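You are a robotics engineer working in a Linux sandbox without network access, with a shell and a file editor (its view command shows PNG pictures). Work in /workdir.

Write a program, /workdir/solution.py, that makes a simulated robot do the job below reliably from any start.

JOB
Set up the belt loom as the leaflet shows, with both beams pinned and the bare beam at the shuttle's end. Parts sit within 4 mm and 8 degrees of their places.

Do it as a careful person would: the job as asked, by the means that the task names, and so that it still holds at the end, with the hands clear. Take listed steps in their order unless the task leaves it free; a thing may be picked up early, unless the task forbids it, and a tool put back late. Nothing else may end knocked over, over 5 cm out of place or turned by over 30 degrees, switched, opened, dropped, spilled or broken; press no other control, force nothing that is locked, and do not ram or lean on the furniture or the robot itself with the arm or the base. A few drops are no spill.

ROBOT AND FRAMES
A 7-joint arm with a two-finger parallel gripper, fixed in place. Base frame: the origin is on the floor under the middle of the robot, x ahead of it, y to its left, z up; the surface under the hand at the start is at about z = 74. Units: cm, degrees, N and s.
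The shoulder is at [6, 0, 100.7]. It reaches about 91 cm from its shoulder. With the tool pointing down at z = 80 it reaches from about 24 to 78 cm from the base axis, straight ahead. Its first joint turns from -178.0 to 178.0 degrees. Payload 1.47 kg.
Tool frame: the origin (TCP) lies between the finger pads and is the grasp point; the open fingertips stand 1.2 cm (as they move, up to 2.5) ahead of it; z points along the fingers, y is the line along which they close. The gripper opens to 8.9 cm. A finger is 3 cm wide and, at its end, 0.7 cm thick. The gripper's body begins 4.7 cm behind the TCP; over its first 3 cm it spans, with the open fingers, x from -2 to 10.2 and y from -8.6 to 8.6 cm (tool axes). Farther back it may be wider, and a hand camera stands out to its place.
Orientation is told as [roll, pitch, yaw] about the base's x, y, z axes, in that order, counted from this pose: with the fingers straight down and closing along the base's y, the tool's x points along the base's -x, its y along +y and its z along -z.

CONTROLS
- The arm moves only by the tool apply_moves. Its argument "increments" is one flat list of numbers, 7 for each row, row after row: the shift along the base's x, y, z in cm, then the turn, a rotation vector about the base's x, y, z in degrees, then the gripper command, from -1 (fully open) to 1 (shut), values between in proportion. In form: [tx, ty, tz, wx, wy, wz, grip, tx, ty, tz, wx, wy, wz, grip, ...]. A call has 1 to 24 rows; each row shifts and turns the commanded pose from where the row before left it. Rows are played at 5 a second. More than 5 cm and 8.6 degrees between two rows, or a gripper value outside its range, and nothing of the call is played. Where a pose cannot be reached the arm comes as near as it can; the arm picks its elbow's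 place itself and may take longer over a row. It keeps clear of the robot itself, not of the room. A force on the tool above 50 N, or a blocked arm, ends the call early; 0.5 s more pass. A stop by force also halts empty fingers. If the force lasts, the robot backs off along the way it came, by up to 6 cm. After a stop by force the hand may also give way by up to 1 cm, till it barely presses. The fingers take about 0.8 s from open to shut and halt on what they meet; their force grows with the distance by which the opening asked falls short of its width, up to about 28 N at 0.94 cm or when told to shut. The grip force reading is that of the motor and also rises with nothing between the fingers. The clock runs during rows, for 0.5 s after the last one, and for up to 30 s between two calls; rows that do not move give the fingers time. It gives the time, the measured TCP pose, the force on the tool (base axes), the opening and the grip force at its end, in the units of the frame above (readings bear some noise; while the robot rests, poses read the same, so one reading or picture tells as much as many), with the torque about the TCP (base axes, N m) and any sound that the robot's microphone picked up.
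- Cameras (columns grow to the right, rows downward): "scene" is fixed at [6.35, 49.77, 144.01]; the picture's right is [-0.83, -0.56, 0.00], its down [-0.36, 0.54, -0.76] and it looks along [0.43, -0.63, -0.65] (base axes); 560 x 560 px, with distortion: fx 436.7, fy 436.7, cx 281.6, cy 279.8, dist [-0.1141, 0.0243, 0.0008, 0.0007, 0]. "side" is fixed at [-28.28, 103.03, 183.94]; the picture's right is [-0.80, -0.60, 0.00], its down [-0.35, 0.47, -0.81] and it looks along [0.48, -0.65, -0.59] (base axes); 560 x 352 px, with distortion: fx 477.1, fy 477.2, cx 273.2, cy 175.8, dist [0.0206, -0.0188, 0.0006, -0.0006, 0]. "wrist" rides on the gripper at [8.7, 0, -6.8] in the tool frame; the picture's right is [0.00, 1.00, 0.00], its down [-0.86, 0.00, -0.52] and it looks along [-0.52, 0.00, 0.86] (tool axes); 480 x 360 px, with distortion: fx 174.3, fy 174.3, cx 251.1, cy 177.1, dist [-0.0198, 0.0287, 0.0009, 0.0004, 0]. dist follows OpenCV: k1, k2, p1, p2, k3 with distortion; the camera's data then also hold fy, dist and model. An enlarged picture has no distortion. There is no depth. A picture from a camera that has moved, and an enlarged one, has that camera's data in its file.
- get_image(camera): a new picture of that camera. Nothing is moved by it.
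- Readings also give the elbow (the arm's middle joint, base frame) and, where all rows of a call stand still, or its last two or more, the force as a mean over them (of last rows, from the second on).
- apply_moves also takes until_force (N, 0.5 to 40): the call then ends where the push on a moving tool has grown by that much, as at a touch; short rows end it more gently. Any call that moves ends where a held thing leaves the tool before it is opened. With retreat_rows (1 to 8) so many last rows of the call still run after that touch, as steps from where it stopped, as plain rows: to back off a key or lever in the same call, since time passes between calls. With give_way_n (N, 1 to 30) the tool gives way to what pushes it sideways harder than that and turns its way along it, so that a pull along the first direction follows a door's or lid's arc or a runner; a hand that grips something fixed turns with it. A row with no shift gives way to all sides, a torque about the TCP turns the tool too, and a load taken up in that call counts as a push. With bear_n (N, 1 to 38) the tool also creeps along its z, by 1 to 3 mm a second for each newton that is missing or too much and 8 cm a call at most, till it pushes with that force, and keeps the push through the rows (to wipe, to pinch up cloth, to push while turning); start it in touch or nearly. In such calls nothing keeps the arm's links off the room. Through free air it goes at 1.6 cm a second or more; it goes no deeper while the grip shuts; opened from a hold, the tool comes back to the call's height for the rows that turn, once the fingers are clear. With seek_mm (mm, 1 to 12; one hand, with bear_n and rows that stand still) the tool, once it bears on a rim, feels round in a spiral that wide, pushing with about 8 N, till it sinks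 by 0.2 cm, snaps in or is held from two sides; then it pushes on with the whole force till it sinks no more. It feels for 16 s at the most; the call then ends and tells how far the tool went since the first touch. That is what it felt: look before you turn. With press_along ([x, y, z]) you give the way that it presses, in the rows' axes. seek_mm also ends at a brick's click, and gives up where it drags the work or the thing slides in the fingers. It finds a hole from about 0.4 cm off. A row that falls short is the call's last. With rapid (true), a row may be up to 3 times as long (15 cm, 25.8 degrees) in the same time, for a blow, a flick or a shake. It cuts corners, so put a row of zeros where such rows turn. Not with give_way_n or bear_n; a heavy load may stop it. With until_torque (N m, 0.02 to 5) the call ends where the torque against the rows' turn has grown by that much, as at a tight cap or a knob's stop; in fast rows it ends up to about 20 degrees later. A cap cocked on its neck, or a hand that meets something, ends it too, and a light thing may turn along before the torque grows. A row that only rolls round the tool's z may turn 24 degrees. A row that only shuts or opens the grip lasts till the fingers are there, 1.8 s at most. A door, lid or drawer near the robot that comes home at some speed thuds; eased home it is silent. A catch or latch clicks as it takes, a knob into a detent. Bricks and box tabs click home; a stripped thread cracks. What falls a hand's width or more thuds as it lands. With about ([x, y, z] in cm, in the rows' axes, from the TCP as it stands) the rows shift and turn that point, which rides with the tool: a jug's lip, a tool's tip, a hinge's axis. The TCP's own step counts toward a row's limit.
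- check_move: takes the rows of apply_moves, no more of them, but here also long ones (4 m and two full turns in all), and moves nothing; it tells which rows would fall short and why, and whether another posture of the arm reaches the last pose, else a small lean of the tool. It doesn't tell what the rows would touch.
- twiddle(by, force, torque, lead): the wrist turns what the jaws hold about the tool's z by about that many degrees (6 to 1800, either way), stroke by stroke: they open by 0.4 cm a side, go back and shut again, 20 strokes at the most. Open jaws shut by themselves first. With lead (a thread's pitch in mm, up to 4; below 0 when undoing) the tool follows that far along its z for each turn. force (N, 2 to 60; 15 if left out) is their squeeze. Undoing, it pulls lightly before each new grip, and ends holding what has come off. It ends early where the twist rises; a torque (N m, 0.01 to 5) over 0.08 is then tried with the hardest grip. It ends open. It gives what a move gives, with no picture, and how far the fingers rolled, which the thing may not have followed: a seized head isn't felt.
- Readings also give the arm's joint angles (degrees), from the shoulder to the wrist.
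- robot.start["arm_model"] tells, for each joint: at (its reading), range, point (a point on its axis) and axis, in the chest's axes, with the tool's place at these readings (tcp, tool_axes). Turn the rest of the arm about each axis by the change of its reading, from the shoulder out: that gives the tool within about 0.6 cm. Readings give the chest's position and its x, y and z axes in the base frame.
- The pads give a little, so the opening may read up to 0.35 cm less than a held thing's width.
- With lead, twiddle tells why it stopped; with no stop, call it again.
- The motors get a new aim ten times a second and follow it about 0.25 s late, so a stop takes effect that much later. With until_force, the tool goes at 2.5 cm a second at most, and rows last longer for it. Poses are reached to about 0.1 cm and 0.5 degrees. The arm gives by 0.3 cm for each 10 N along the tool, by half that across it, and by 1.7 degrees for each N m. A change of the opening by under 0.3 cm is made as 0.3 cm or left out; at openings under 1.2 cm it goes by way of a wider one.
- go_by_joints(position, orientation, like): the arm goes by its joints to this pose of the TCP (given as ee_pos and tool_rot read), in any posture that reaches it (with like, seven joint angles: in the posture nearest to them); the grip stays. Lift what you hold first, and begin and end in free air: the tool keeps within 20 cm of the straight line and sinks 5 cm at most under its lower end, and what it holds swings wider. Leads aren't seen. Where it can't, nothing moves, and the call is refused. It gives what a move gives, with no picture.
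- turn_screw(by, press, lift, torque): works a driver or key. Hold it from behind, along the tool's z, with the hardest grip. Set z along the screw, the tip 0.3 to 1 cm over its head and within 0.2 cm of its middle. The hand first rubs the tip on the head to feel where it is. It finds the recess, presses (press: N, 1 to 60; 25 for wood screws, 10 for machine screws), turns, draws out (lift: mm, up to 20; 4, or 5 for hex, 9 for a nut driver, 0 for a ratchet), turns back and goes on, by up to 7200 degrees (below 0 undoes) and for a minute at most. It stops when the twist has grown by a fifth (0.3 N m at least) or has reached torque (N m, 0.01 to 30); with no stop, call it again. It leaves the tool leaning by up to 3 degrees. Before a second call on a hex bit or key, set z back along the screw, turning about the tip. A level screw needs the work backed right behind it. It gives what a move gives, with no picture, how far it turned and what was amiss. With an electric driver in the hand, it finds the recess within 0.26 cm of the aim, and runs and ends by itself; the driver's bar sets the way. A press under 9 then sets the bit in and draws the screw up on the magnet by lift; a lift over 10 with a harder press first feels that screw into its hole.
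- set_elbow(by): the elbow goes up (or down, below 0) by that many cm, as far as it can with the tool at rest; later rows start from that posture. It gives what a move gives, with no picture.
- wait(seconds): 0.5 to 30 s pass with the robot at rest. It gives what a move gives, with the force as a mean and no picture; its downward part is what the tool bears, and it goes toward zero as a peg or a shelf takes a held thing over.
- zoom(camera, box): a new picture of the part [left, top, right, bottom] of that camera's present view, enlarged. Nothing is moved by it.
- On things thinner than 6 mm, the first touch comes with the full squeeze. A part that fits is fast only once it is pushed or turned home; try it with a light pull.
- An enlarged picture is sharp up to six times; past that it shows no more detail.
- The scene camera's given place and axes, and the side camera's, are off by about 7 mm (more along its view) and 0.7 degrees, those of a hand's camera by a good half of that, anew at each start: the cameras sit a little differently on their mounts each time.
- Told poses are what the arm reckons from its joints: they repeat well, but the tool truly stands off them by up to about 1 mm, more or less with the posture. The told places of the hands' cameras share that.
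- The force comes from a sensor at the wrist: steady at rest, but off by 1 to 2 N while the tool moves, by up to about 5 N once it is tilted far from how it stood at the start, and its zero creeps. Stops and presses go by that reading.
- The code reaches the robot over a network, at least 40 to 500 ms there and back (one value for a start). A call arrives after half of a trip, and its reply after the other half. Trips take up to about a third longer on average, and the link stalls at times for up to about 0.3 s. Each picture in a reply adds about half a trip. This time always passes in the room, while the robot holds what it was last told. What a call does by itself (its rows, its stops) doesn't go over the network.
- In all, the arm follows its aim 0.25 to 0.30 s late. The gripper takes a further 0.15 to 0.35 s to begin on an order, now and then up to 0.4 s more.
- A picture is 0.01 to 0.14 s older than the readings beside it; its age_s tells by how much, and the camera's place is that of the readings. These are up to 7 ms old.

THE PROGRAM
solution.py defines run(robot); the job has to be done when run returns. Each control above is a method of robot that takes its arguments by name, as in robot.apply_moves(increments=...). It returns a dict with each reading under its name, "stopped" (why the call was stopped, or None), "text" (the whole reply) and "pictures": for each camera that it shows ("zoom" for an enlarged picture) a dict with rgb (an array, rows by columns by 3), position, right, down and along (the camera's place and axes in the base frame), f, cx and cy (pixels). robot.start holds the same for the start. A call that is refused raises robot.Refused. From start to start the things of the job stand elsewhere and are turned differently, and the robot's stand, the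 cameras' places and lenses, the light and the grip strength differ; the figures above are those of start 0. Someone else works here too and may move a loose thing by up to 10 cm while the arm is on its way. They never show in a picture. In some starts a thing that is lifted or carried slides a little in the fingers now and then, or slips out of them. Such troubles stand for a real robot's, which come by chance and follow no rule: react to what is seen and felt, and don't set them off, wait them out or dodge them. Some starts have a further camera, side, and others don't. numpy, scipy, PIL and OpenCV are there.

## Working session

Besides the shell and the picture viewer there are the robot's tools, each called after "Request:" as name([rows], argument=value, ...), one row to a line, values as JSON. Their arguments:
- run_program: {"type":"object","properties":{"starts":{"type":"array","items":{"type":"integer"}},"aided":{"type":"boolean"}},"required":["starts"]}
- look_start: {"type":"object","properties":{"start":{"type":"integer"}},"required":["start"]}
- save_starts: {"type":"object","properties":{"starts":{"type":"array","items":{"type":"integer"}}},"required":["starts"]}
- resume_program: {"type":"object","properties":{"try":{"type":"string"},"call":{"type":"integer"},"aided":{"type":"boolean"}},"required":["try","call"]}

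Start 0 reads:
t: 0.0
ee_pos: [35.3, -29.82, 101.55]
tool_rot: [0.0, 0.0, 0.0]
force: [0.0, 0.0, 0.0]
torque: [0.0, 0.0, 0.0]
width: 8.88
grip_force: 0.0
joint angles: [-45.3, -11.5, -0.2, 121.1, 0.0, 70.3, 134.6]
elbow: [5.49, 0.49, 130.52]
chest position: [-0.0, -0.01, 100.67]
chest axes: [[1.0, 0.0004, 0.0], [-0.0004, 1.0, 0.0], [0.0, 0.0, 1.0]]
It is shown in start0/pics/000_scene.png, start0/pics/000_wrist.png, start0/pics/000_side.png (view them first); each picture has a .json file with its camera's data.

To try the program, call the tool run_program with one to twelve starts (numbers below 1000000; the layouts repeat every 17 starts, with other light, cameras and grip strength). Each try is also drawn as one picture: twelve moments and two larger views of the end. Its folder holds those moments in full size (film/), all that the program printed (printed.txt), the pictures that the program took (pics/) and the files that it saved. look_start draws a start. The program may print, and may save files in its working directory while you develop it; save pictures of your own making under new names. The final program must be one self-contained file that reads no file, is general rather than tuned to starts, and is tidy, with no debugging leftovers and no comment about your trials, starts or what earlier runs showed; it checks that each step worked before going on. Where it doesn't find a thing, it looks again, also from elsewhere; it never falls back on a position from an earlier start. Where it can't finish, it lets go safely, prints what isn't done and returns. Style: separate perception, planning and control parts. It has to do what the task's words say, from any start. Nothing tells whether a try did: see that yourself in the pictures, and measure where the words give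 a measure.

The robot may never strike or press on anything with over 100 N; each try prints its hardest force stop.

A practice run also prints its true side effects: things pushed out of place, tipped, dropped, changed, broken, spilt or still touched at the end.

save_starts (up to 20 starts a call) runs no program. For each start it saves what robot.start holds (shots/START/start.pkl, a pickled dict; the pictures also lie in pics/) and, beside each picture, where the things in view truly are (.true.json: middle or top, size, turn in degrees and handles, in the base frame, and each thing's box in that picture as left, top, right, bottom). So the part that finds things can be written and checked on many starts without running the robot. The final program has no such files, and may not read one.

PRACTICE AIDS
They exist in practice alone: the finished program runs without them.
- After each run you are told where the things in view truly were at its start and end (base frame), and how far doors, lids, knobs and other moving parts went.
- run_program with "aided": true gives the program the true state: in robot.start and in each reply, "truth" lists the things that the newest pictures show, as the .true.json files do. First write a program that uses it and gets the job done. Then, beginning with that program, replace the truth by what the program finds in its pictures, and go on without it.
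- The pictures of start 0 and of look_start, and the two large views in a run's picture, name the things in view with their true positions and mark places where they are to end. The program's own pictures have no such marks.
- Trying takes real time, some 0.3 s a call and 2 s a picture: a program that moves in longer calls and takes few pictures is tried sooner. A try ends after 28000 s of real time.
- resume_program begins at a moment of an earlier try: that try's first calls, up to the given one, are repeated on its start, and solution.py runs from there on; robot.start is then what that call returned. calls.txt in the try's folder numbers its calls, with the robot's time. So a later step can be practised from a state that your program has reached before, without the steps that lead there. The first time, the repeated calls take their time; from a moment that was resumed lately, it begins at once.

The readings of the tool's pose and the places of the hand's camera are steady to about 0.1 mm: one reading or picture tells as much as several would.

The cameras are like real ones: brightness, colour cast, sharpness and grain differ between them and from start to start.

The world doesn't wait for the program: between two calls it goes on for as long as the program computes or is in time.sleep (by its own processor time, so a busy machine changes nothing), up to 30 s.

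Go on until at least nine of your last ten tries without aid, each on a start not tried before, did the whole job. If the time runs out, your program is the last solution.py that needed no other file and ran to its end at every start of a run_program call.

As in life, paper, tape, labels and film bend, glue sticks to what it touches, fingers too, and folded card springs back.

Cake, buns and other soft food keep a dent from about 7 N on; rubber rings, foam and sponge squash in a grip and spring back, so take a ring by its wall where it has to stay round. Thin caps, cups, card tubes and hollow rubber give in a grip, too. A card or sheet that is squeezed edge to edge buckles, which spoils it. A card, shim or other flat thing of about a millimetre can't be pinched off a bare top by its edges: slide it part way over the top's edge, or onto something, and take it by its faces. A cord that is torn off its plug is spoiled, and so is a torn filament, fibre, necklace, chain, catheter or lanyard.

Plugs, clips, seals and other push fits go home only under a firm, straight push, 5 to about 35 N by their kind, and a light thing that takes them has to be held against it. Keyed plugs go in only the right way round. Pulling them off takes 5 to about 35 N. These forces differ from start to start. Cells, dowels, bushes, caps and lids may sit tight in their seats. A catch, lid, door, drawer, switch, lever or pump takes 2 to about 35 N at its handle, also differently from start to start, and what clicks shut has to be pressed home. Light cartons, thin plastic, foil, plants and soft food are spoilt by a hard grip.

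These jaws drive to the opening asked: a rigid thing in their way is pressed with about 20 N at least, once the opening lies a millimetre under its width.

```bash
cd /workdir && ls -laR . | head -60 && cat start0/pics/*.json; nproc; free -g; python3 -c "import cv2, scipy, numpy; print(cv2.__version__, scipy.__version__, numpy.__version__)"
```

```text
.:
total 16
drwxr-xr-x  4 agent agent 4096 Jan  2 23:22 .
drwxr-xr-x 22 root  root  4096 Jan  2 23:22 ..
drwxr-xr-x  2 agent agent 4096 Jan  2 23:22 pics
drwxr-xr-x  3 agent agent 4096 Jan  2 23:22 start0

./pics:
total 8
drwxr-xr-x 2 agent agent 4096 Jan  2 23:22 .
drwxr-xr-x 4 agent agent 4096 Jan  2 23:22 ..

./start0:
total 12
drwxr-xr-x 3 agent agent 4096 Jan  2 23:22 .
drwxr-xr-x 4 agent agent 4096 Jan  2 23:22 ..
drwxr-xr-x 2 agent agent 4096 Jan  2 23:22 pics

./start0/pics:
total 1076
drwxr-xr-x 2 agent agent   4096 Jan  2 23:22 .
drwxr-xr-x 3 agent agent   4096 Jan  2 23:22 ..
-rw-r--r-- 1 agent agent    274 Jan  1  1970 000_scene.json
-rw-r--r-- 1 agent agent 495138 Jan  1  1970 000_scene.png
-rw-r--r-- 1 agent agent    278 Jan  1  1970 000_side.json
-rw-r--r-- 1 agent agent 307744 Jan  1  1970 000_side.png
-rw-r--r-- 1 agent agent    273 Jan  1  1970 000_wrist.json
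-rw-r--r-- 1 agent agent 272733 Jan  1  1970 000_wrist.png
{"position": [6.35, 49.77, 144.01], "right": [-0.8298, -0.5581, 0.0], "down": [-0.3607, 0.5362, -0.7631], "along": [0.4259, -0.6332, -0.6463], "f": 436.7, "cx": 281.6, "cy": 279.8, "fy": 436.7, "dist": [-0.1141, 0.0243, 0.0008, 0.0007, 0], "model": "radial", "age_s": 0.097}{"position": [-28.28, 103.03, 183.94], "right": [-0.8003, -0.5995, 0.0], "down": [-0.3544, 0.4731, -0.8066], "along": [0.4836, -0.6456, -0.5911], "f": 477.1, "cx": 273.2, "cy": 175.8, "fy": 477.2, "dist": [0.0206, -0.0188, 0.0006, -0.0006, 0], "model": "radial", "age_s": 0.075}{"position": [26.59, -29.74, 108.27], "right": [0.0025, 1.0, 0.0003], "down": [0.8555, -0.0023, 0.5179], "along": [0.5179, -0.0011, -0.8555], "f": 174.3, "cx": 251.1, "cy": 177.1, "fy": 174.3, "dist": [-0.0198, 0.0287, 0.0009, 0.0004, 0], "model": "radial", "age_s": 0.053}2
               total        used        free      shared  buff/cache   available
Mem:               3           0           3           0           0           3
Swap:              0           0           0
4.12.0 1.16.1 2.3.5
```

View /workdir/start0/pics/000_scene.png

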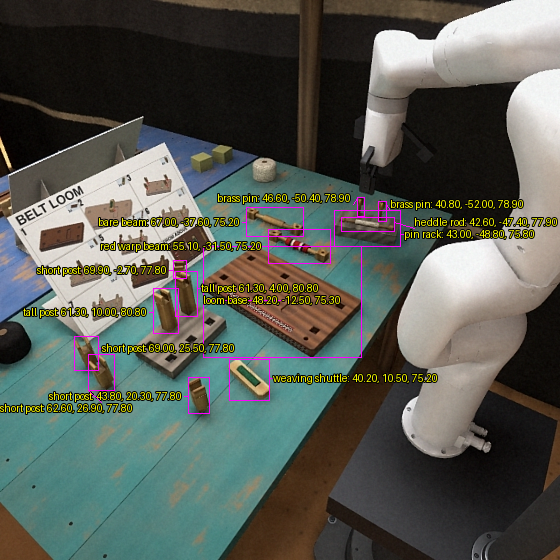

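View /workdir/start0/pics/000_wrist.png

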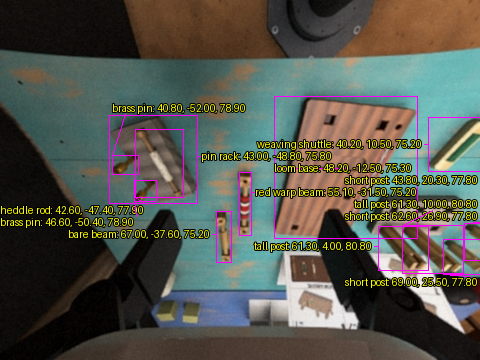

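View /workdir/start0/pics/000_side.png

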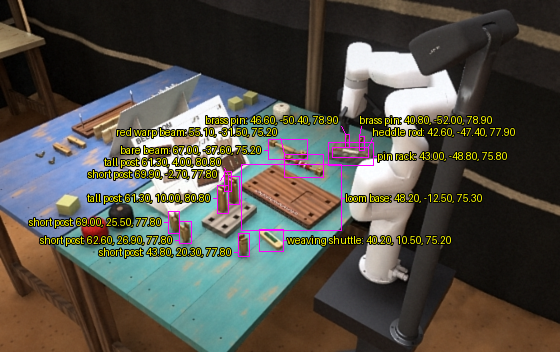

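Request:
save_starts(starts=[0,1,2,3,4,5,6,7,8,9,10,11,12,13,14,15,16])

```text
shots/0: start.pkl, pics/000_scene.true.json, pics/000_wrist.true.json, pics/000_side.true.json
shots/1: start.pkl, pics/000_scene.true.json, pics/000_wrist.true.json, pics/000_side.true.json
shots/2: start.pkl, pics/000_scene.true.json, pics/000_wrist.true.json, pics/000_side.true.json
shots/3: start.pkl, pics/000_scene.true.json, pics/000_wrist.true.json, pics/000_side.true.json
shots/4: start.pkl, pics/000_scene.true.json, pics/000_wrist.true.json, pics/000_side.true.json
shots/5: start.pkl, pics/000_scene.true.json, pics/000_wrist.true.json, pics/000_side.true.json
shots/6: start.pkl, pics/000_scene.true.json, pics/000_wrist.true.json, pics/000_side.true.json
shots/7: start.pkl, pics/000_scene.true.json, pics/000_wrist.true.json, pics/000_side.true.json
shots/8: start.pkl, pics/000_scene.true.json, pics/000_wrist.true.json, pics/000_side.true.json
shots/9: start.pkl, pics/000_scene.true.json, pics/000_wrist.true.json, pics/000_side.true.json
shots/10: start.pkl, pics/000_scene.true.json, pics/000_wrist.true.json, pics/000_side.true.json
shots/11: start.pkl, pics/000_scene.true.json, pics/000_wrist.true.json, pics/000_side.true.json
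shots/12: start.pkl, pics/000_scene.true.json, pics/000_wrist.true.json, pics/000_side.true.json
shots/13: start.pkl, pics/000_scene.true.json, pics/000_wrist.true.json, pics/000_side.true.json
shots/14: start.pkl, pics/000_scene.true.json, pics/000_wrist.true.json, pics/000_side.true.json
shots/15: start.pkl, pics/000_scene.true.json, pics/000_wrist.true.json, pics/000_side.true.json
shots/16: start.pkl, pics/000_scene.true.json, pics/000_wrist.true.json, pics/000_side.true.json
```

```bash
cd /workdir && cat > solution.py <<'EOF'
import numpy as np
def run(robot):
    s = robot.start
    for k,v in s.items():
        if k!='pictures': print(k, v)
    for k,v in s['pictures'].items():
        print(k, {a:b for a,b in v.items() if a!='rgb'})
    print([a for a in dir(robot)])
    for box in ([0,130,210,340],[0,190,110,300],[70,140,180,250],[30,240,140,350],[100,190,210,300],[190,220,370,400],[230,180,340,290],[320,170,410,260],[130,250,240,380],[60,320,140,400],[180,340,280,440]):
        r = robot.zoom(camera='scene', box=box)
        print({a:b for a,b in r['pictures']['zoom'].items() if a!='rgb'}, r['pictures']['zoom']['rgb'].shape)
    print(r)
EOF
```

```text
(no output)
```

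Request:
run_program(starts=[0], aided=true)

```text
start 0: the program ran to its end; ended at 1 s after 11 calls; force stops 0; side effects: none; picture: runs/002_start0/film.png
truly, at the start (base frame, cm): loom base middle [48.2, -12.5, 75.3], turned 174.0 degrees; short post middle [43.8, 20.3, 77.8], turned 157.0 degrees; short post middle [69.0, 25.5, 77.8], turned -108.0 degrees; short post middle [69.9, -2.7, 77.8], turned 130.0 degrees; short post middle [62.6, 26.9, 77.8], turned 83.0 degrees; tall post middle [61.3, 10.0, 80.8], turned -90.0 degrees; tall post middle [61.3, 4.0, 80.8], turned -90.0 degrees; red warp beam middle [55.1, -31.5, 75.2], turned -93.0 degrees; bare beam middle [67.0, -37.6, 75.2], turned -90.0 degrees; heddle rod middle [42.6, -47.4, 77.9], turned -75.0 degrees; brass pin middle [40.8, -52.0, 78.9], turned -75.0 degrees; brass pin middle [46.6, -50.4, 78.9], turned -75.0 degrees; weaving shuttle middle [40.2, 10.5, 75.2], turned -103.0 degrees; pin rack middle [43.0, -48.8, 75.8], turned -75.0 degrees
truly, at the end (base frame, cm): loom base middle [48.2, -12.5, 75.3], turned 174.0 degrees; short post middle [43.8, 20.3, 77.8], turned 157.0 degrees; short post middle [69.0, 25.5, 77.8], turned -108.0 degrees; short post middle [69.9, -2.7, 77.8], turned 130.0 degrees; short post middle [62.6, 26.9, 77.8], turned 83.0 degrees; tall post middle [61.3, 10.0, 80.8], turned -90.0 degrees; tall post middle [61.3, 4.0, 80.8], turned -90.0 degrees; red warp beam middle [55.1, -31.5, 75.2], turned -93.0 degrees; bare beam middle [67.0, -37.6, 75.2], turned -90.0 degrees; heddle rod middle [42.6, -47.4, 77.9], turned -75.0 degrees; brass pin middle [40.8, -52.0, 78.9], turned -75.0 degrees; brass pin middle [46.6, -50.4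, 78.9], turned -75.0 degrees; weaving shuttle middle [40.2, 10.5, 75.2], turned -103.0 degrees; pin rack middle [43.0, -48.8, 75.8], turned -75.0 degrees
': 'tall post', 'centre': [61.3, 10.0, 80.8], 'size': [2.5, 2.2, 11.6], 'yaw': -90.0, 'tilt': 0, 'foot_top_z': [75.0, 86.6]}, {'name': 'tall post', 'centre': [61.3, 4.0, 80.8], 'size': [2.5, 2.2, 11.6], 'yaw': -90.0, 'tilt': 0, 'foot_top_z': [75.0, 86.6]}, {'name': 'red warp beam', 'centre': [55.1, -31.5, 75.2], 'size': [2.4, 18.0, 2.4], 'yaw': -93.0, 'tilt': 0, 'foot_top_z': [74.0, 76.4]}, {'name': 'bare beam', 'centre': [67.0, -37.6, 75.2], 'size': [2.4, 18.0, 2.4], 'yaw': -90.0, 'tilt': 0, 'foot_top_z': [74.0, 76.4]}, {'name': 'heddle rod', 'centre': [42.6, -47.4, 77.9], 'size': [1.4, 14.6, 1.4], 'yaw': -75.0, 'tilt': 0, 'foot_top_z': [77.2, 78.7]}, {'name': 'brass pin', 'centre': [40.8, -52.0, 78.9], 'size': [1.6, 1.6, 8.6], 'yaw': -75.0, 'tilt': 0, 'foot_top_z': [74.6, 83.2]}, {'name': 'brass pin', 'centre': [46.6, -50.4, 78.9], 'size': [1.6, 1.6, 8.6], 'yaw': -75.0, 'tilt': 0, 'foot_top_z': [74.6, 83.2]}, {'name': 'weaving shuttle', 'centre': [40.2, 10.5, 75.2], 'size': [2.8, 10.0, 2.3], 'yaw': -103.0, 'tilt': 0, 'foot_top_z': [74.0, 76.3]}, {'name': 'pin rack', 'centre': [43.0, -48.8, 75.8], 'size': [8.5, 17.0, 3.6], 'yaw': -75.0, 'tilt': 0, 'foot_top_z': [74.0, 77.6]}], 'pictures': {'zoom': {'position': array([  6.35,  49.77, 144.01]), 'right': array([-0.8298, -0.5581,  0.    ]), 'down': array([-0.3607,  0.5362, -0.7631]), 'along': array([ 0.4259, -0.6332, -0.6463]), 'f': 2367.7, 'cx': 565.9, 'cy': -327.4, 'age_s': 0.09, 'rgb': array([[[126, 114, 100],
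        [129, 115, 100],
        [130, 115, 101],
        ...,
        [ 68, 123, 119],
        [ 71, 124, 123],
        [ 73, 126, 124]],

       [[132, 118, 105],
        [132, 117, 101],
        [135, 121, 104],
        ...,
        [ 71, 124, 124],
        [ 73, 126, 125],
        [ 73, 125, 122]],

       [[135, 122, 109],
        [133, 118, 104],
        [134, 119, 105],
        ...,
        [ 75, 126, 127],
        [ 74, 127, 126],
        [ 76, 128, 126]],

       ...,

       [[ 96, 131, 126],
        [112, 151, 144],
        [107, 146, 138],
        ...,
        [ 85, 148, 143],
        [ 86, 147, 143],
        [ 88, 150, 145]],

       [[107, 146, 141],
        [103, 143, 136],
        [103, 143, 135],
        ...,
        [ 83, 147, 141],
        [ 83, 146, 143],
        [ 85, 148, 146]],

       [[ 96, 137, 131],
        [101, 142, 135],
        [103, 143, 137],
        ...,
        [ 84, 146, 143],
        [ 84, 147, 144],
        [ 86, 151, 146]]], shape=(560, 560, 3), dtype=uint8)}}}
```

```bash
cd /workdir; ls -R runs | head -60; head -c 9000 runs/002_start0/printed.txt; cat shots/0/pics/000_scene.true.json
```

```text
runs:
002_start0

runs/002_start0:
calls.txt
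film
film.png
pics
printed.txt
solution.py

runs/002_start0/film:
00_0s.png
01_0s.png
02_0s.png
03_0s.png
04_0s.png
05_0s.png
06_1s.png
07_1s.png
08_1s.png
09_1s.png
10_1s.png
11_1s.png

runs/002_start0/pics:
000_scene.json
000_scene.png
000_side.json
000_side.png
000_wrist.json
000_wrist.png
001_zoom.json
001_zoom.png
002_zoom.json
002_zoom.png
003_zoom.json
003_zoom.png
004_zoom.json
004_zoom.png
005_zoom.json
005_zoom.png
006_zoom.json
006_zoom.png
007_zoom.json
007_zoom.png
008_zoom.json
008_zoom.png
009_zoom.json
009_zoom.png
010_zoom.json
010_zoom.png
011_zoom.json
011_zoom.png
stopped None
text t: 0.0
ee_pos: [35.3, -29.82, 101.55]
tool_rot: [0.0, 0.0, 0.0]
force: [0.0, 0.0, 0.0]
torque: [0.0, 0.0, 0.0]
width: 8.88
grip_force: 0.0
joint angles: [-45.3, -11.5, -0.2, 121.1, 0.0, 70.3, 134.6]
elbow: [5.49, 0.49, 130.52]
chest position: [-0.0, -0.01, 100.67]
chest axes: [[1.0, 0.0004, 0.0], [-0.0004, 1.0, 0.0], [0.0, 0.0, 1.0]]
t 0.0
ee_pos [35.3, -29.82, 101.55]
tool_rot [0.0, 0.0, 0.0]
force [0.0, 0.0, 0.0]
torque [0.0, 0.0, 0.0]
width 8.88
grip_force 0.0
joint angles [-45.3, -11.5, -0.2, 121.1, 0.0, 70.3, 134.6]
elbow [5.49, 0.49, 130.52]
chest position [-0.0, -0.01, 100.67]
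chest axes [[1.0, 0.0004, 0.0], [-0.0004, 1.0, 0.0], [0.0, 0.0, 1.0]]
truth [{'name': 'loom base', 'centre': [48.2, -12.5, 75.3], 'size': [33.0, 19.0, 2.6], 'yaw': 174.0, 'tilt': 0, 'foot_top_z': [74.0, 76.6]}, {'name': 'short post', 'centre': [43.8, 20.3, 77.8], 'size': [2.5, 2.2, 7.6], 'yaw': 157.0, 'tilt': 0, 'foot_top_z': [74.0, 81.6]}, {'name': 'short post', 'centre': [69.0, 25.5, 77.8], 'size': [2.5, 2.2, 7.6], 'yaw': -108.0, 'tilt': 0, 'foot_top_z': [74.0, 81.6]}, {'name': 'short post', 'centre': [69.9, -2.7, 77.8], 'size': [2.5, 2.2, 7.6], 'yaw': 130.0, 'tilt': 0, 'foot_top_z': [74.0, 81.6]}, {'name': 'short post', 'centre': [62.6, 26.9, 77.8], 'size': [2.5, 2.2, 7.6], 'yaw': 83.0, 'tilt': 0, 'foot_top_z': [74.0, 81.6]}, {'name': 'tall post', 'centre': [61.3, 10.0, 80.8], 'size': [2.5, 2.2, 11.6], 'yaw': -90.0, 'tilt': 0, 'foot_top_z': [75.0, 86.6]}, {'name': 'tall post', 'centre': [61.3, 4.0, 80.8], 'size': [2.5, 2.2, 11.6], 'yaw': -90.0, 'tilt': 0, 'foot_top_z': [75.0, 86.6]}, {'name': 'red warp beam', 'centre': [55.1, -31.5, 75.2], 'size': [2.4, 18.0, 2.4], 'yaw': -93.0, 'tilt': 0, 'foot_top_z': [74.0, 76.4]}, {'name': 'bare beam', 'centre': [67.0, -37.6, 75.2], 'size': [2.4, 18.0, 2.4], 'yaw': -90.0, 'tilt': 0, 'foot_top_z': [74.0, 76.4]}, {'name': 'heddle rod', 'centre': [42.6, -47.4, 77.9], 'size': [1.4, 14.6, 1.4], 'yaw': -75.0, 'tilt': 0, 'foot_top_z': [77.2, 78.7]}, {'name': 'brass pin', 'centre': [40.8, -52.0, 78.9], 'size': [1.6, 1.6, 8.6], 'yaw': -75.0, 'tilt': 0, 'foot_top_z': [74.6, 83.2]}, {'name': 'brass pin', 'centre': [46.6, -50.4, 78.9], 'size': [1.6, 1.6, 8.6], 'yaw': -75.0, 'tilt': 0, 'foot_top_z': [74.6, 83.2]}, {'name': 'weaving shuttle', 'centre': [40.2, 10.5, 75.2], 'size': [2.8, 10.0, 2.3], 'yaw': -103.0, 'tilt': 0, 'foot_top_z': [74.0,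 76.3]}, {'name': 'pin rack', 'centre': [43.0, -48.8, 75.8], 'size': [8.5, 17.0, 3.6], 'yaw': -75.0, 'tilt': 0, 'foot_top_z': [74.0, 77.6]}]
arm_model {'at': [-45.31, -11.45, -0.19, 121.13, -0.05, 70.28, 134.55], 'range': [[-175.0, 175.0], [-116.0, 118.0], [-175.0, 175.0], [-3.0, 181.0], [-175.0, 175.0], [-95.0, 178.0], [-175.0, 175.0]], 'point': [[6.0, 0.0, 0.0], [6.0, 0.0, 0.0], [1.91, 4.14, 28.72], [5.51, 0.47, 29.76], [29.95, -24.39, 25.53], [29.95, -24.39, 25.53], [35.29, -29.82, 15.83]], 'axis': [[0.0, 0.0, 1.0], [0.7109, 0.7033, 0.0], [-0.1396, 0.1412, 0.9801], [0.7132, 0.701, 0.0007], [0.6602, -0.6714, -0.3367], [0.713, 0.7012, -0.0001], [0.0005, -0.0006, -1.0]], 'slides': [False, False, False, False, False, False, False], 'tcp': [35.29, -29.83, 0.85], 'tool_axes': [[-1.0, 0.0005, -0.0005], [0.0005, 1.0, -0.0006], [0.0005, -0.0006, -1.0]]}
scene {'position': array([  6.35,  49.77, 144.01]), 'right': array([-0.8298, -0.5581,  0.    ]), 'down': array([-0.3607,  0.5362, -0.7631]), 'along': array([ 0.4259, -0.6332, -0.6463]), 'f': 436.7, 'cx': 281.6, 'cy': 279.8, 'fy': 436.7, 'dist': array([-0.1141,  0.0243,  0.0008,  0.0007,  0.    ]), 'model': 'radial', 'age_s': 0.097}
wrist {'position': array([ 26.59, -29.74, 108.27]), 'right': array([2.5e-03, 1.0e+00, 3.0e-04]), 'down': array([ 0.8555, -0.0023,  0.5179]), 'along': array([ 0.5179, -0.0011, -0.8555]), 'f': 174.3, 'cx': 251.1, 'cy': 177.1, 'fy': 174.3, 'dist': array([-0.0198,  0.0287,  0.0009,  0.0004,  0.    ]), 'model': 'radial', 'age_s': 0.053}
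side {'position': array([-28.28, 103.03, 183.94]), 'right': array([-0.8003, -0.5995,  0.    ]), 'down': array([-0.3544,  0.4731, -0.8066]), 'along': array([ 0.4836, -0.6456, -0.5911]), 'f': 477.1, 'cx': 273.2, 'cy': 175.8, 'fy': 477.2, 'dist': array([ 0.0206, -0.0188,  0.0006, -0.0006,  0.    ]), 'model': 'radial', 'age_s': 0.075}
['Refused', '__class__', '__copy__', '__deepcopy__', '__delattr__', '__dict__', '__dir__', '__doc__', '__eq__', '__firstlineno__', '__format__', '__ge__', '__getattr__', '__getattribute__', '__getstate__', '__gt__', '__hash__', '__init__', '__init_subclass__', '__le__', '__lt__', '__module__', '__ne__', '__new__', '__reduce__', '__reduce_ex__', '__repr__', '__setattr__', '__sizeof__', '__static_attributes__', '__str__', '__subclasshook__', '__weakref__', '_answer', '_n', 'start']
{'position': array([  6.35,  49.77, 144.01]), 'right': array([-0.8298, -0.5581,  0.    ]), 'down': array([-0.3607,  0.5362, -0.7631]), 'along': array([ 0.4259, -0.6332, -0.6463]), 'f': 1070.5, 'cx': 736.2, 'cy': 398.4, 'age_s': 0.101} (560, 560, 3)
{'position': array([  6.35,  49.77, 144.01]), 'right': array([-0.8298, -0.5581,  0.    ]), 'down': array([-0.3607,  0.5362, -0.7631]), 'along': array([ 0.4259, -0.6332, -0.6463]), 'f': 1992.2, 'cx': 1357.5, 'cy': 448.6, 'age_s': 0.124} (560, 560, 3)
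{'position': array([  6.35,  49.77, 144.01]), 'right': array([-0.8298, -0.5581,  0.    ]), 'down': array([-0.3607,  0.5362, -0.7631]), 'along': array([ 0.4259, -0.6332, -0.6463]), 'f': 2070.2, 'cx': 1044.9, 'cy': 696.4, 'age_s': 0.071} (560, 560, 3)
{'position': array([  6.35,  49.77, 144.01]), 'right': array([-0.8298, -0.5581,  0.    ]), 'down': array([-0.3607,  0.5362, -0.7631]), 'along': array([ 0.4259, -0.6332, -0.6463]), 'f': 2053.1, 'cx': 1234.4, 'cy': 205.9, 'age_s': 0.095} (560, 560, 3)
{'position': array([  6.35,  49.77, 144.01]), 'right': array([-0.8298, -0.5581,  0.    ]), 'down': array([-0.3607,  0.5362, -0.7631]), 'along': array([ 0.4259, -0.6332, -0.6463]), 'f': 2134.4, 'cx': 910.9, 'cy': 455.2, 'age_s': 0.082} (560, 560, 3)
{'position': array([  6.35,  49.77, 144.01]), 'right': array([-0.8298, -0.5581,  0.    ]), 'down': array([-0.3607,  0.5362, -0.7631]), 'along': array([ 0.4259, -0.6332, -0.6463]), 'f': 1340.7, 'cx': 285.1, 'cy': 185.5, 'age_s': 0.115} (560, 560, 3)
{'position': array([  6.35,  49.77, 144.01]), 'right': array([-0.8298, -0.5581,  0.    ]), 'down': array([-0.3607,  0.5362, -0.7631]), 'along': array([ 0.4259, -0.6332, -0.6463]), 'f': 2206.3, 'cx': 262.6, 'cy': 508.3, 'age_s': 0.062} (560, 560, 3)
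{'position': array([  6.35,  49.77, 144.01]), 'right': array([-0.8298, -0.5581,  0.    ]), 'down': array([-0.3607,  0.5362, -0.7631]), 'along': array([ 0.4259, -0.6332, -0.6463]), 'f': 2653.1, 'cx': -233.4, 'cy': 679.5, 'age_s': 0.086} (560, 560, 3)
{'position': array([  6.35,  49.77, 144.01]), 'right': array([-0.8298, -0.5581,  0.    ]), 'down': array([-0.3607,  0.5362, -0.7631]), 'along': array([ 0.4259, -0.6332, -0.6463]), 'f': 1846.5, 'cx': 695.2, 'cy': 128.0, 'age_s': 0.109} (560, 560, 3)
{'position': array([  6.35,  49.77, 144.01]), 'right': array([-0.8298, -0.5581,  0.    ]), 'down': array([-0.3607,  0.5362, -0.7631]), 'along': array([ 0.4259, -0.6332, -0.6463]), 'f': 2813.1, 'cx': 1484.6, 'cy': -253.5, 'age_s': 0.066} (560, 560, 3)
{'position': array([  6.35,  49.77, 144.01]), 'right': array([-0.8298, -0.5581,  0.    ]), 'down': array([-0.3607,  0.5362, -0.7631]), 'along': array([ 0.4259, -0.6332, -0.6463]), 'f': 2367.7, 'cx': 565.9, 'cy': -327.4, 'age_s': 0.09} (560, 560, 3)
{'stopped': None, 'text': '5.42 times; it has an f, cx and cy of its own', '5.42 times; it has an f, cx and cy of its own': '', 'truth': [{'name': 'loom base', 'centre': [48.2, -12.5, 75.3], 'size': [33.0, 19.0, 2.6], 'yaw': 174.0, 'tilt': 0, 'foot_top_z': [74.0, 76.6]}, {'name': 'short post', 'centre': [43.8, 20.3, 77.8], 'size': [2.5, 2.2, 7.6], 'yaw': 157.0, 'tilt': 0, 'foot_top_z': [74.0, 81.6]}, {'name': 'short post', 'centre': [69.0, 25.5, 77.8], 'size': [2.5, 2.2, 7.6], 'yaw': -108.0, 'tilt': 0, 'foot_top_z': [74.0, 81.6]}, {'name': 'short post', 'centre': [69.9, -2.7, 77.8], 'size': [2.5, 2.2, 7.6], 'yaw': 130.0, 'tilt': 0, 'foot_top_z': [74.0, 81.6]}, {'name': 'short post', 'centre': [62.6, 26.9, 77.8], 'size': [2.5, 2.2, 7.6], 'yaw': 83.0, 'tilt': 0, 'foot_top_z': [74.0, 81.6]}, {'name':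 'tall post', 'centre': [61.3, 10.0, 80.8], 'size': [2.5, 2.2, 11.6], 'yaw': -90.0, 'tilt': 0, 'foot_top_z': [75.0, 86.6]}, {'name': 'tall post', 'centre': [61.3, 4.0, 80.8], 'size': [2.5, 2.2, 11.6], 'yaw': -90.0, 'tilt': 0, 'foot_top_z': [75.0, 86.6]}, {'name': 'red warp beam', 'centre': [55.1, -31.5, 75.2], 'size': [2.4, 18.0, 2.4], 'yaw': -93.0, 'tilt': 0, 'foot_top_z': [74.0, 76.4]}, {'name': 'bare beam', 'centre': [67.0, -37.6, 75.2], 'size': [2.4, 18.0, 2.4], 'yaw': -90.0, 'tilt': 0, 'foot_top_z': [74.0, 76.4]}, {'name': 'heddle rod', 'centre': [42.6, -47.4, 77.9], 'size': [1.4, 14.6, 1.4], 'yaw': -75.0, 'tilt': 0, 'foot_top_z': [77.2, 78.7]}, {'name': 'brass pin', 'centre': [{"time_s": 0.0, "things": [{"name": "loom base", "centre": [48.2, -12.5, 75.3], "size": [33.0, 19.0, 2.6], "yaw": 174.0, "tilt": 0, "foot_top_z": [74.0, 76.6], "box": [203, 246, 361, 357]}, {"name": "short post", "centre": [43.8, 20.3, 77.8], "size": [2.5, 2.2, 7.6], "yaw": 157.0, "tilt": 0, "foot_top_z": [74.0, 81.6], "box": [188, 377, 209, 413]}, {"name": "short post", "centre": [69.0, 25.5, 77.8], "size": [2.5, 2.2, 7.6], "yaw": -108.0, "tilt": 0, "foot_top_z": [74.0, 81.6], "box": [74, 336, 98, 370]}, {"name": "short post", "centre": [69.9, -2.7, 77.8], "size": [2.5, 2.2, 7.6], "yaw": 130.0, "tilt": 0, "foot_top_z": [74.0, 81.6], "box": [173, 260, 186, 278]}, {"name": "short post", "centre": [62.6, 26.9, 77.8], "size": [2.5, 2.2, 7.6], "yaw": 83.0, "tilt": 0, "foot_top_z": [74.0, 81.6], "box": [88, 354, 114, 390]}, {"name": "tall post", "centre": [61.3, 10.0, 80.8], "size": [2.5, 2.2, 11.6], "yaw": -90.0, "tilt": 0, "foot_top_z": [75.0, 86.6], "box": [153, 288, 178, 333]}, {"name": "tall post", "centre": [61.3, 4.0, 80.8], "size": [2.5, 2.2, 11.6], "yaw": -90.0, "tilt": 0, "foot_top_z": [75.0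, 86.6], "box": [175, 271, 197, 316]}, {"name": "red warp beam", "centre": [55.1, -31.5, 75.2], "size": [2.4, 18.0, 2.4], "yaw": -93.0, "tilt": 0, "foot_top_z": [74.0, 76.4], "box": [268, 229, 330, 263]}, {"name": "bare beam", "centre": [67.0, -37.6, 75.2], "size": [2.4, 18.0, 2.4], "yaw": -90.0, "tilt": 0, "foot_top_z": [74.0, 76.4], "box": [246, 207, 303, 236]}, {"name": "heddle rod", "centre": [42.6, -47.4, 77.9], "size": [1.4, 14.6, 1.4], "yaw": -75.0, "tilt": 0, "foot_top_z": [77.2, 78.7], "box": [341, 217, 394, 231]}, {"name": "brass pin", "centre": [40.8, -52.0, 78.9], "size": [1.6, 1.6, 8.6], "yaw": -75.0, "tilt": 0, "foot_top_z": [74.6, 83.2], "box": [378, 201, 386, 221]}, {"name": "brass pin", "centre": [46.6, -50.4, 78.9], "size": [1.6, 1.6, 8.6], "yaw": -75.0, "tilt": 0, "foot_top_z": [74.6, 83.2], "box": [357, 197, 364, 216]}, {"name": "weaving shuttle", "centre": [40.2, 10.5, 75.2], "size": [2.8, 10.0, 2.3], "yaw": -103.0, "tilt": 0, "foot_top_z": [74.0, 76.3], "box": [229, 359, 269, 400]}, {"name": "pin rack", "centre": [43.0, -48.8, 75.8], "size": [8.5, 17.0, 3.6], "yaw": -75.0, "tilt": 0, "foot_top_z": [74.0, 77.6], "box": [334, 210, 400, 246]}]}
```

View /workdir/runs/002_start0/pics/001_zoom.png

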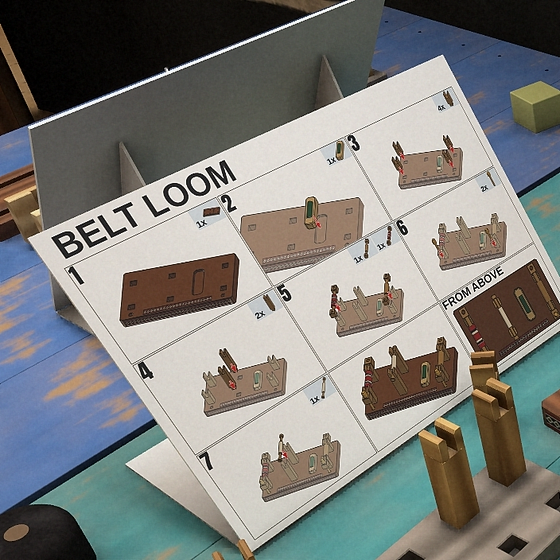

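```bash
cd /workdir && cat > mont.py <<'EOF'
import sys
from PIL import Image, ImageDraw
def mont(files, out, cols=2, size=None, label=False):
    ims=[Image.open(f).convert('RGB') if isinstance(f,str) else f for f in files]
    if size: ims=[i.resize((size,int(size*i.height/i.width)),Image.LANCZOS) for i in ims]
    w=max(i.width for i in ims); h=max(i.height for i in ims)
    rows=(len(ims)+cols-1)//cols
    M=Image.new('RGB',(w*cols,h*rows))
    for k,i in enumerate(ims):
        if label and isinstance(files[k],str):
            ImageDraw.Draw(i).text((3,3),files[k][-32:],fill=(255,255,0))
        M.paste(i,((k%cols)*w,(k//cols)*h))
    M.save(out)
if __name__=='__main__':
    out=sys.argv[1]; cols=int(sys.argv[2]); size=int(sys.argv[3]) or None
    mont(sys.argv[4:],out,cols,size,True)
EOF
python3 mont.py /tmp/a.png 2 0 runs/002_start0/pics/00[2345]_zoom.png; python3 mont.py /tmp/b.png 3 0 runs/002_start0/pics/00[6789]_zoom.png runs/002_start0/pics/01*_zoom.png
```

```text
(no output)
```

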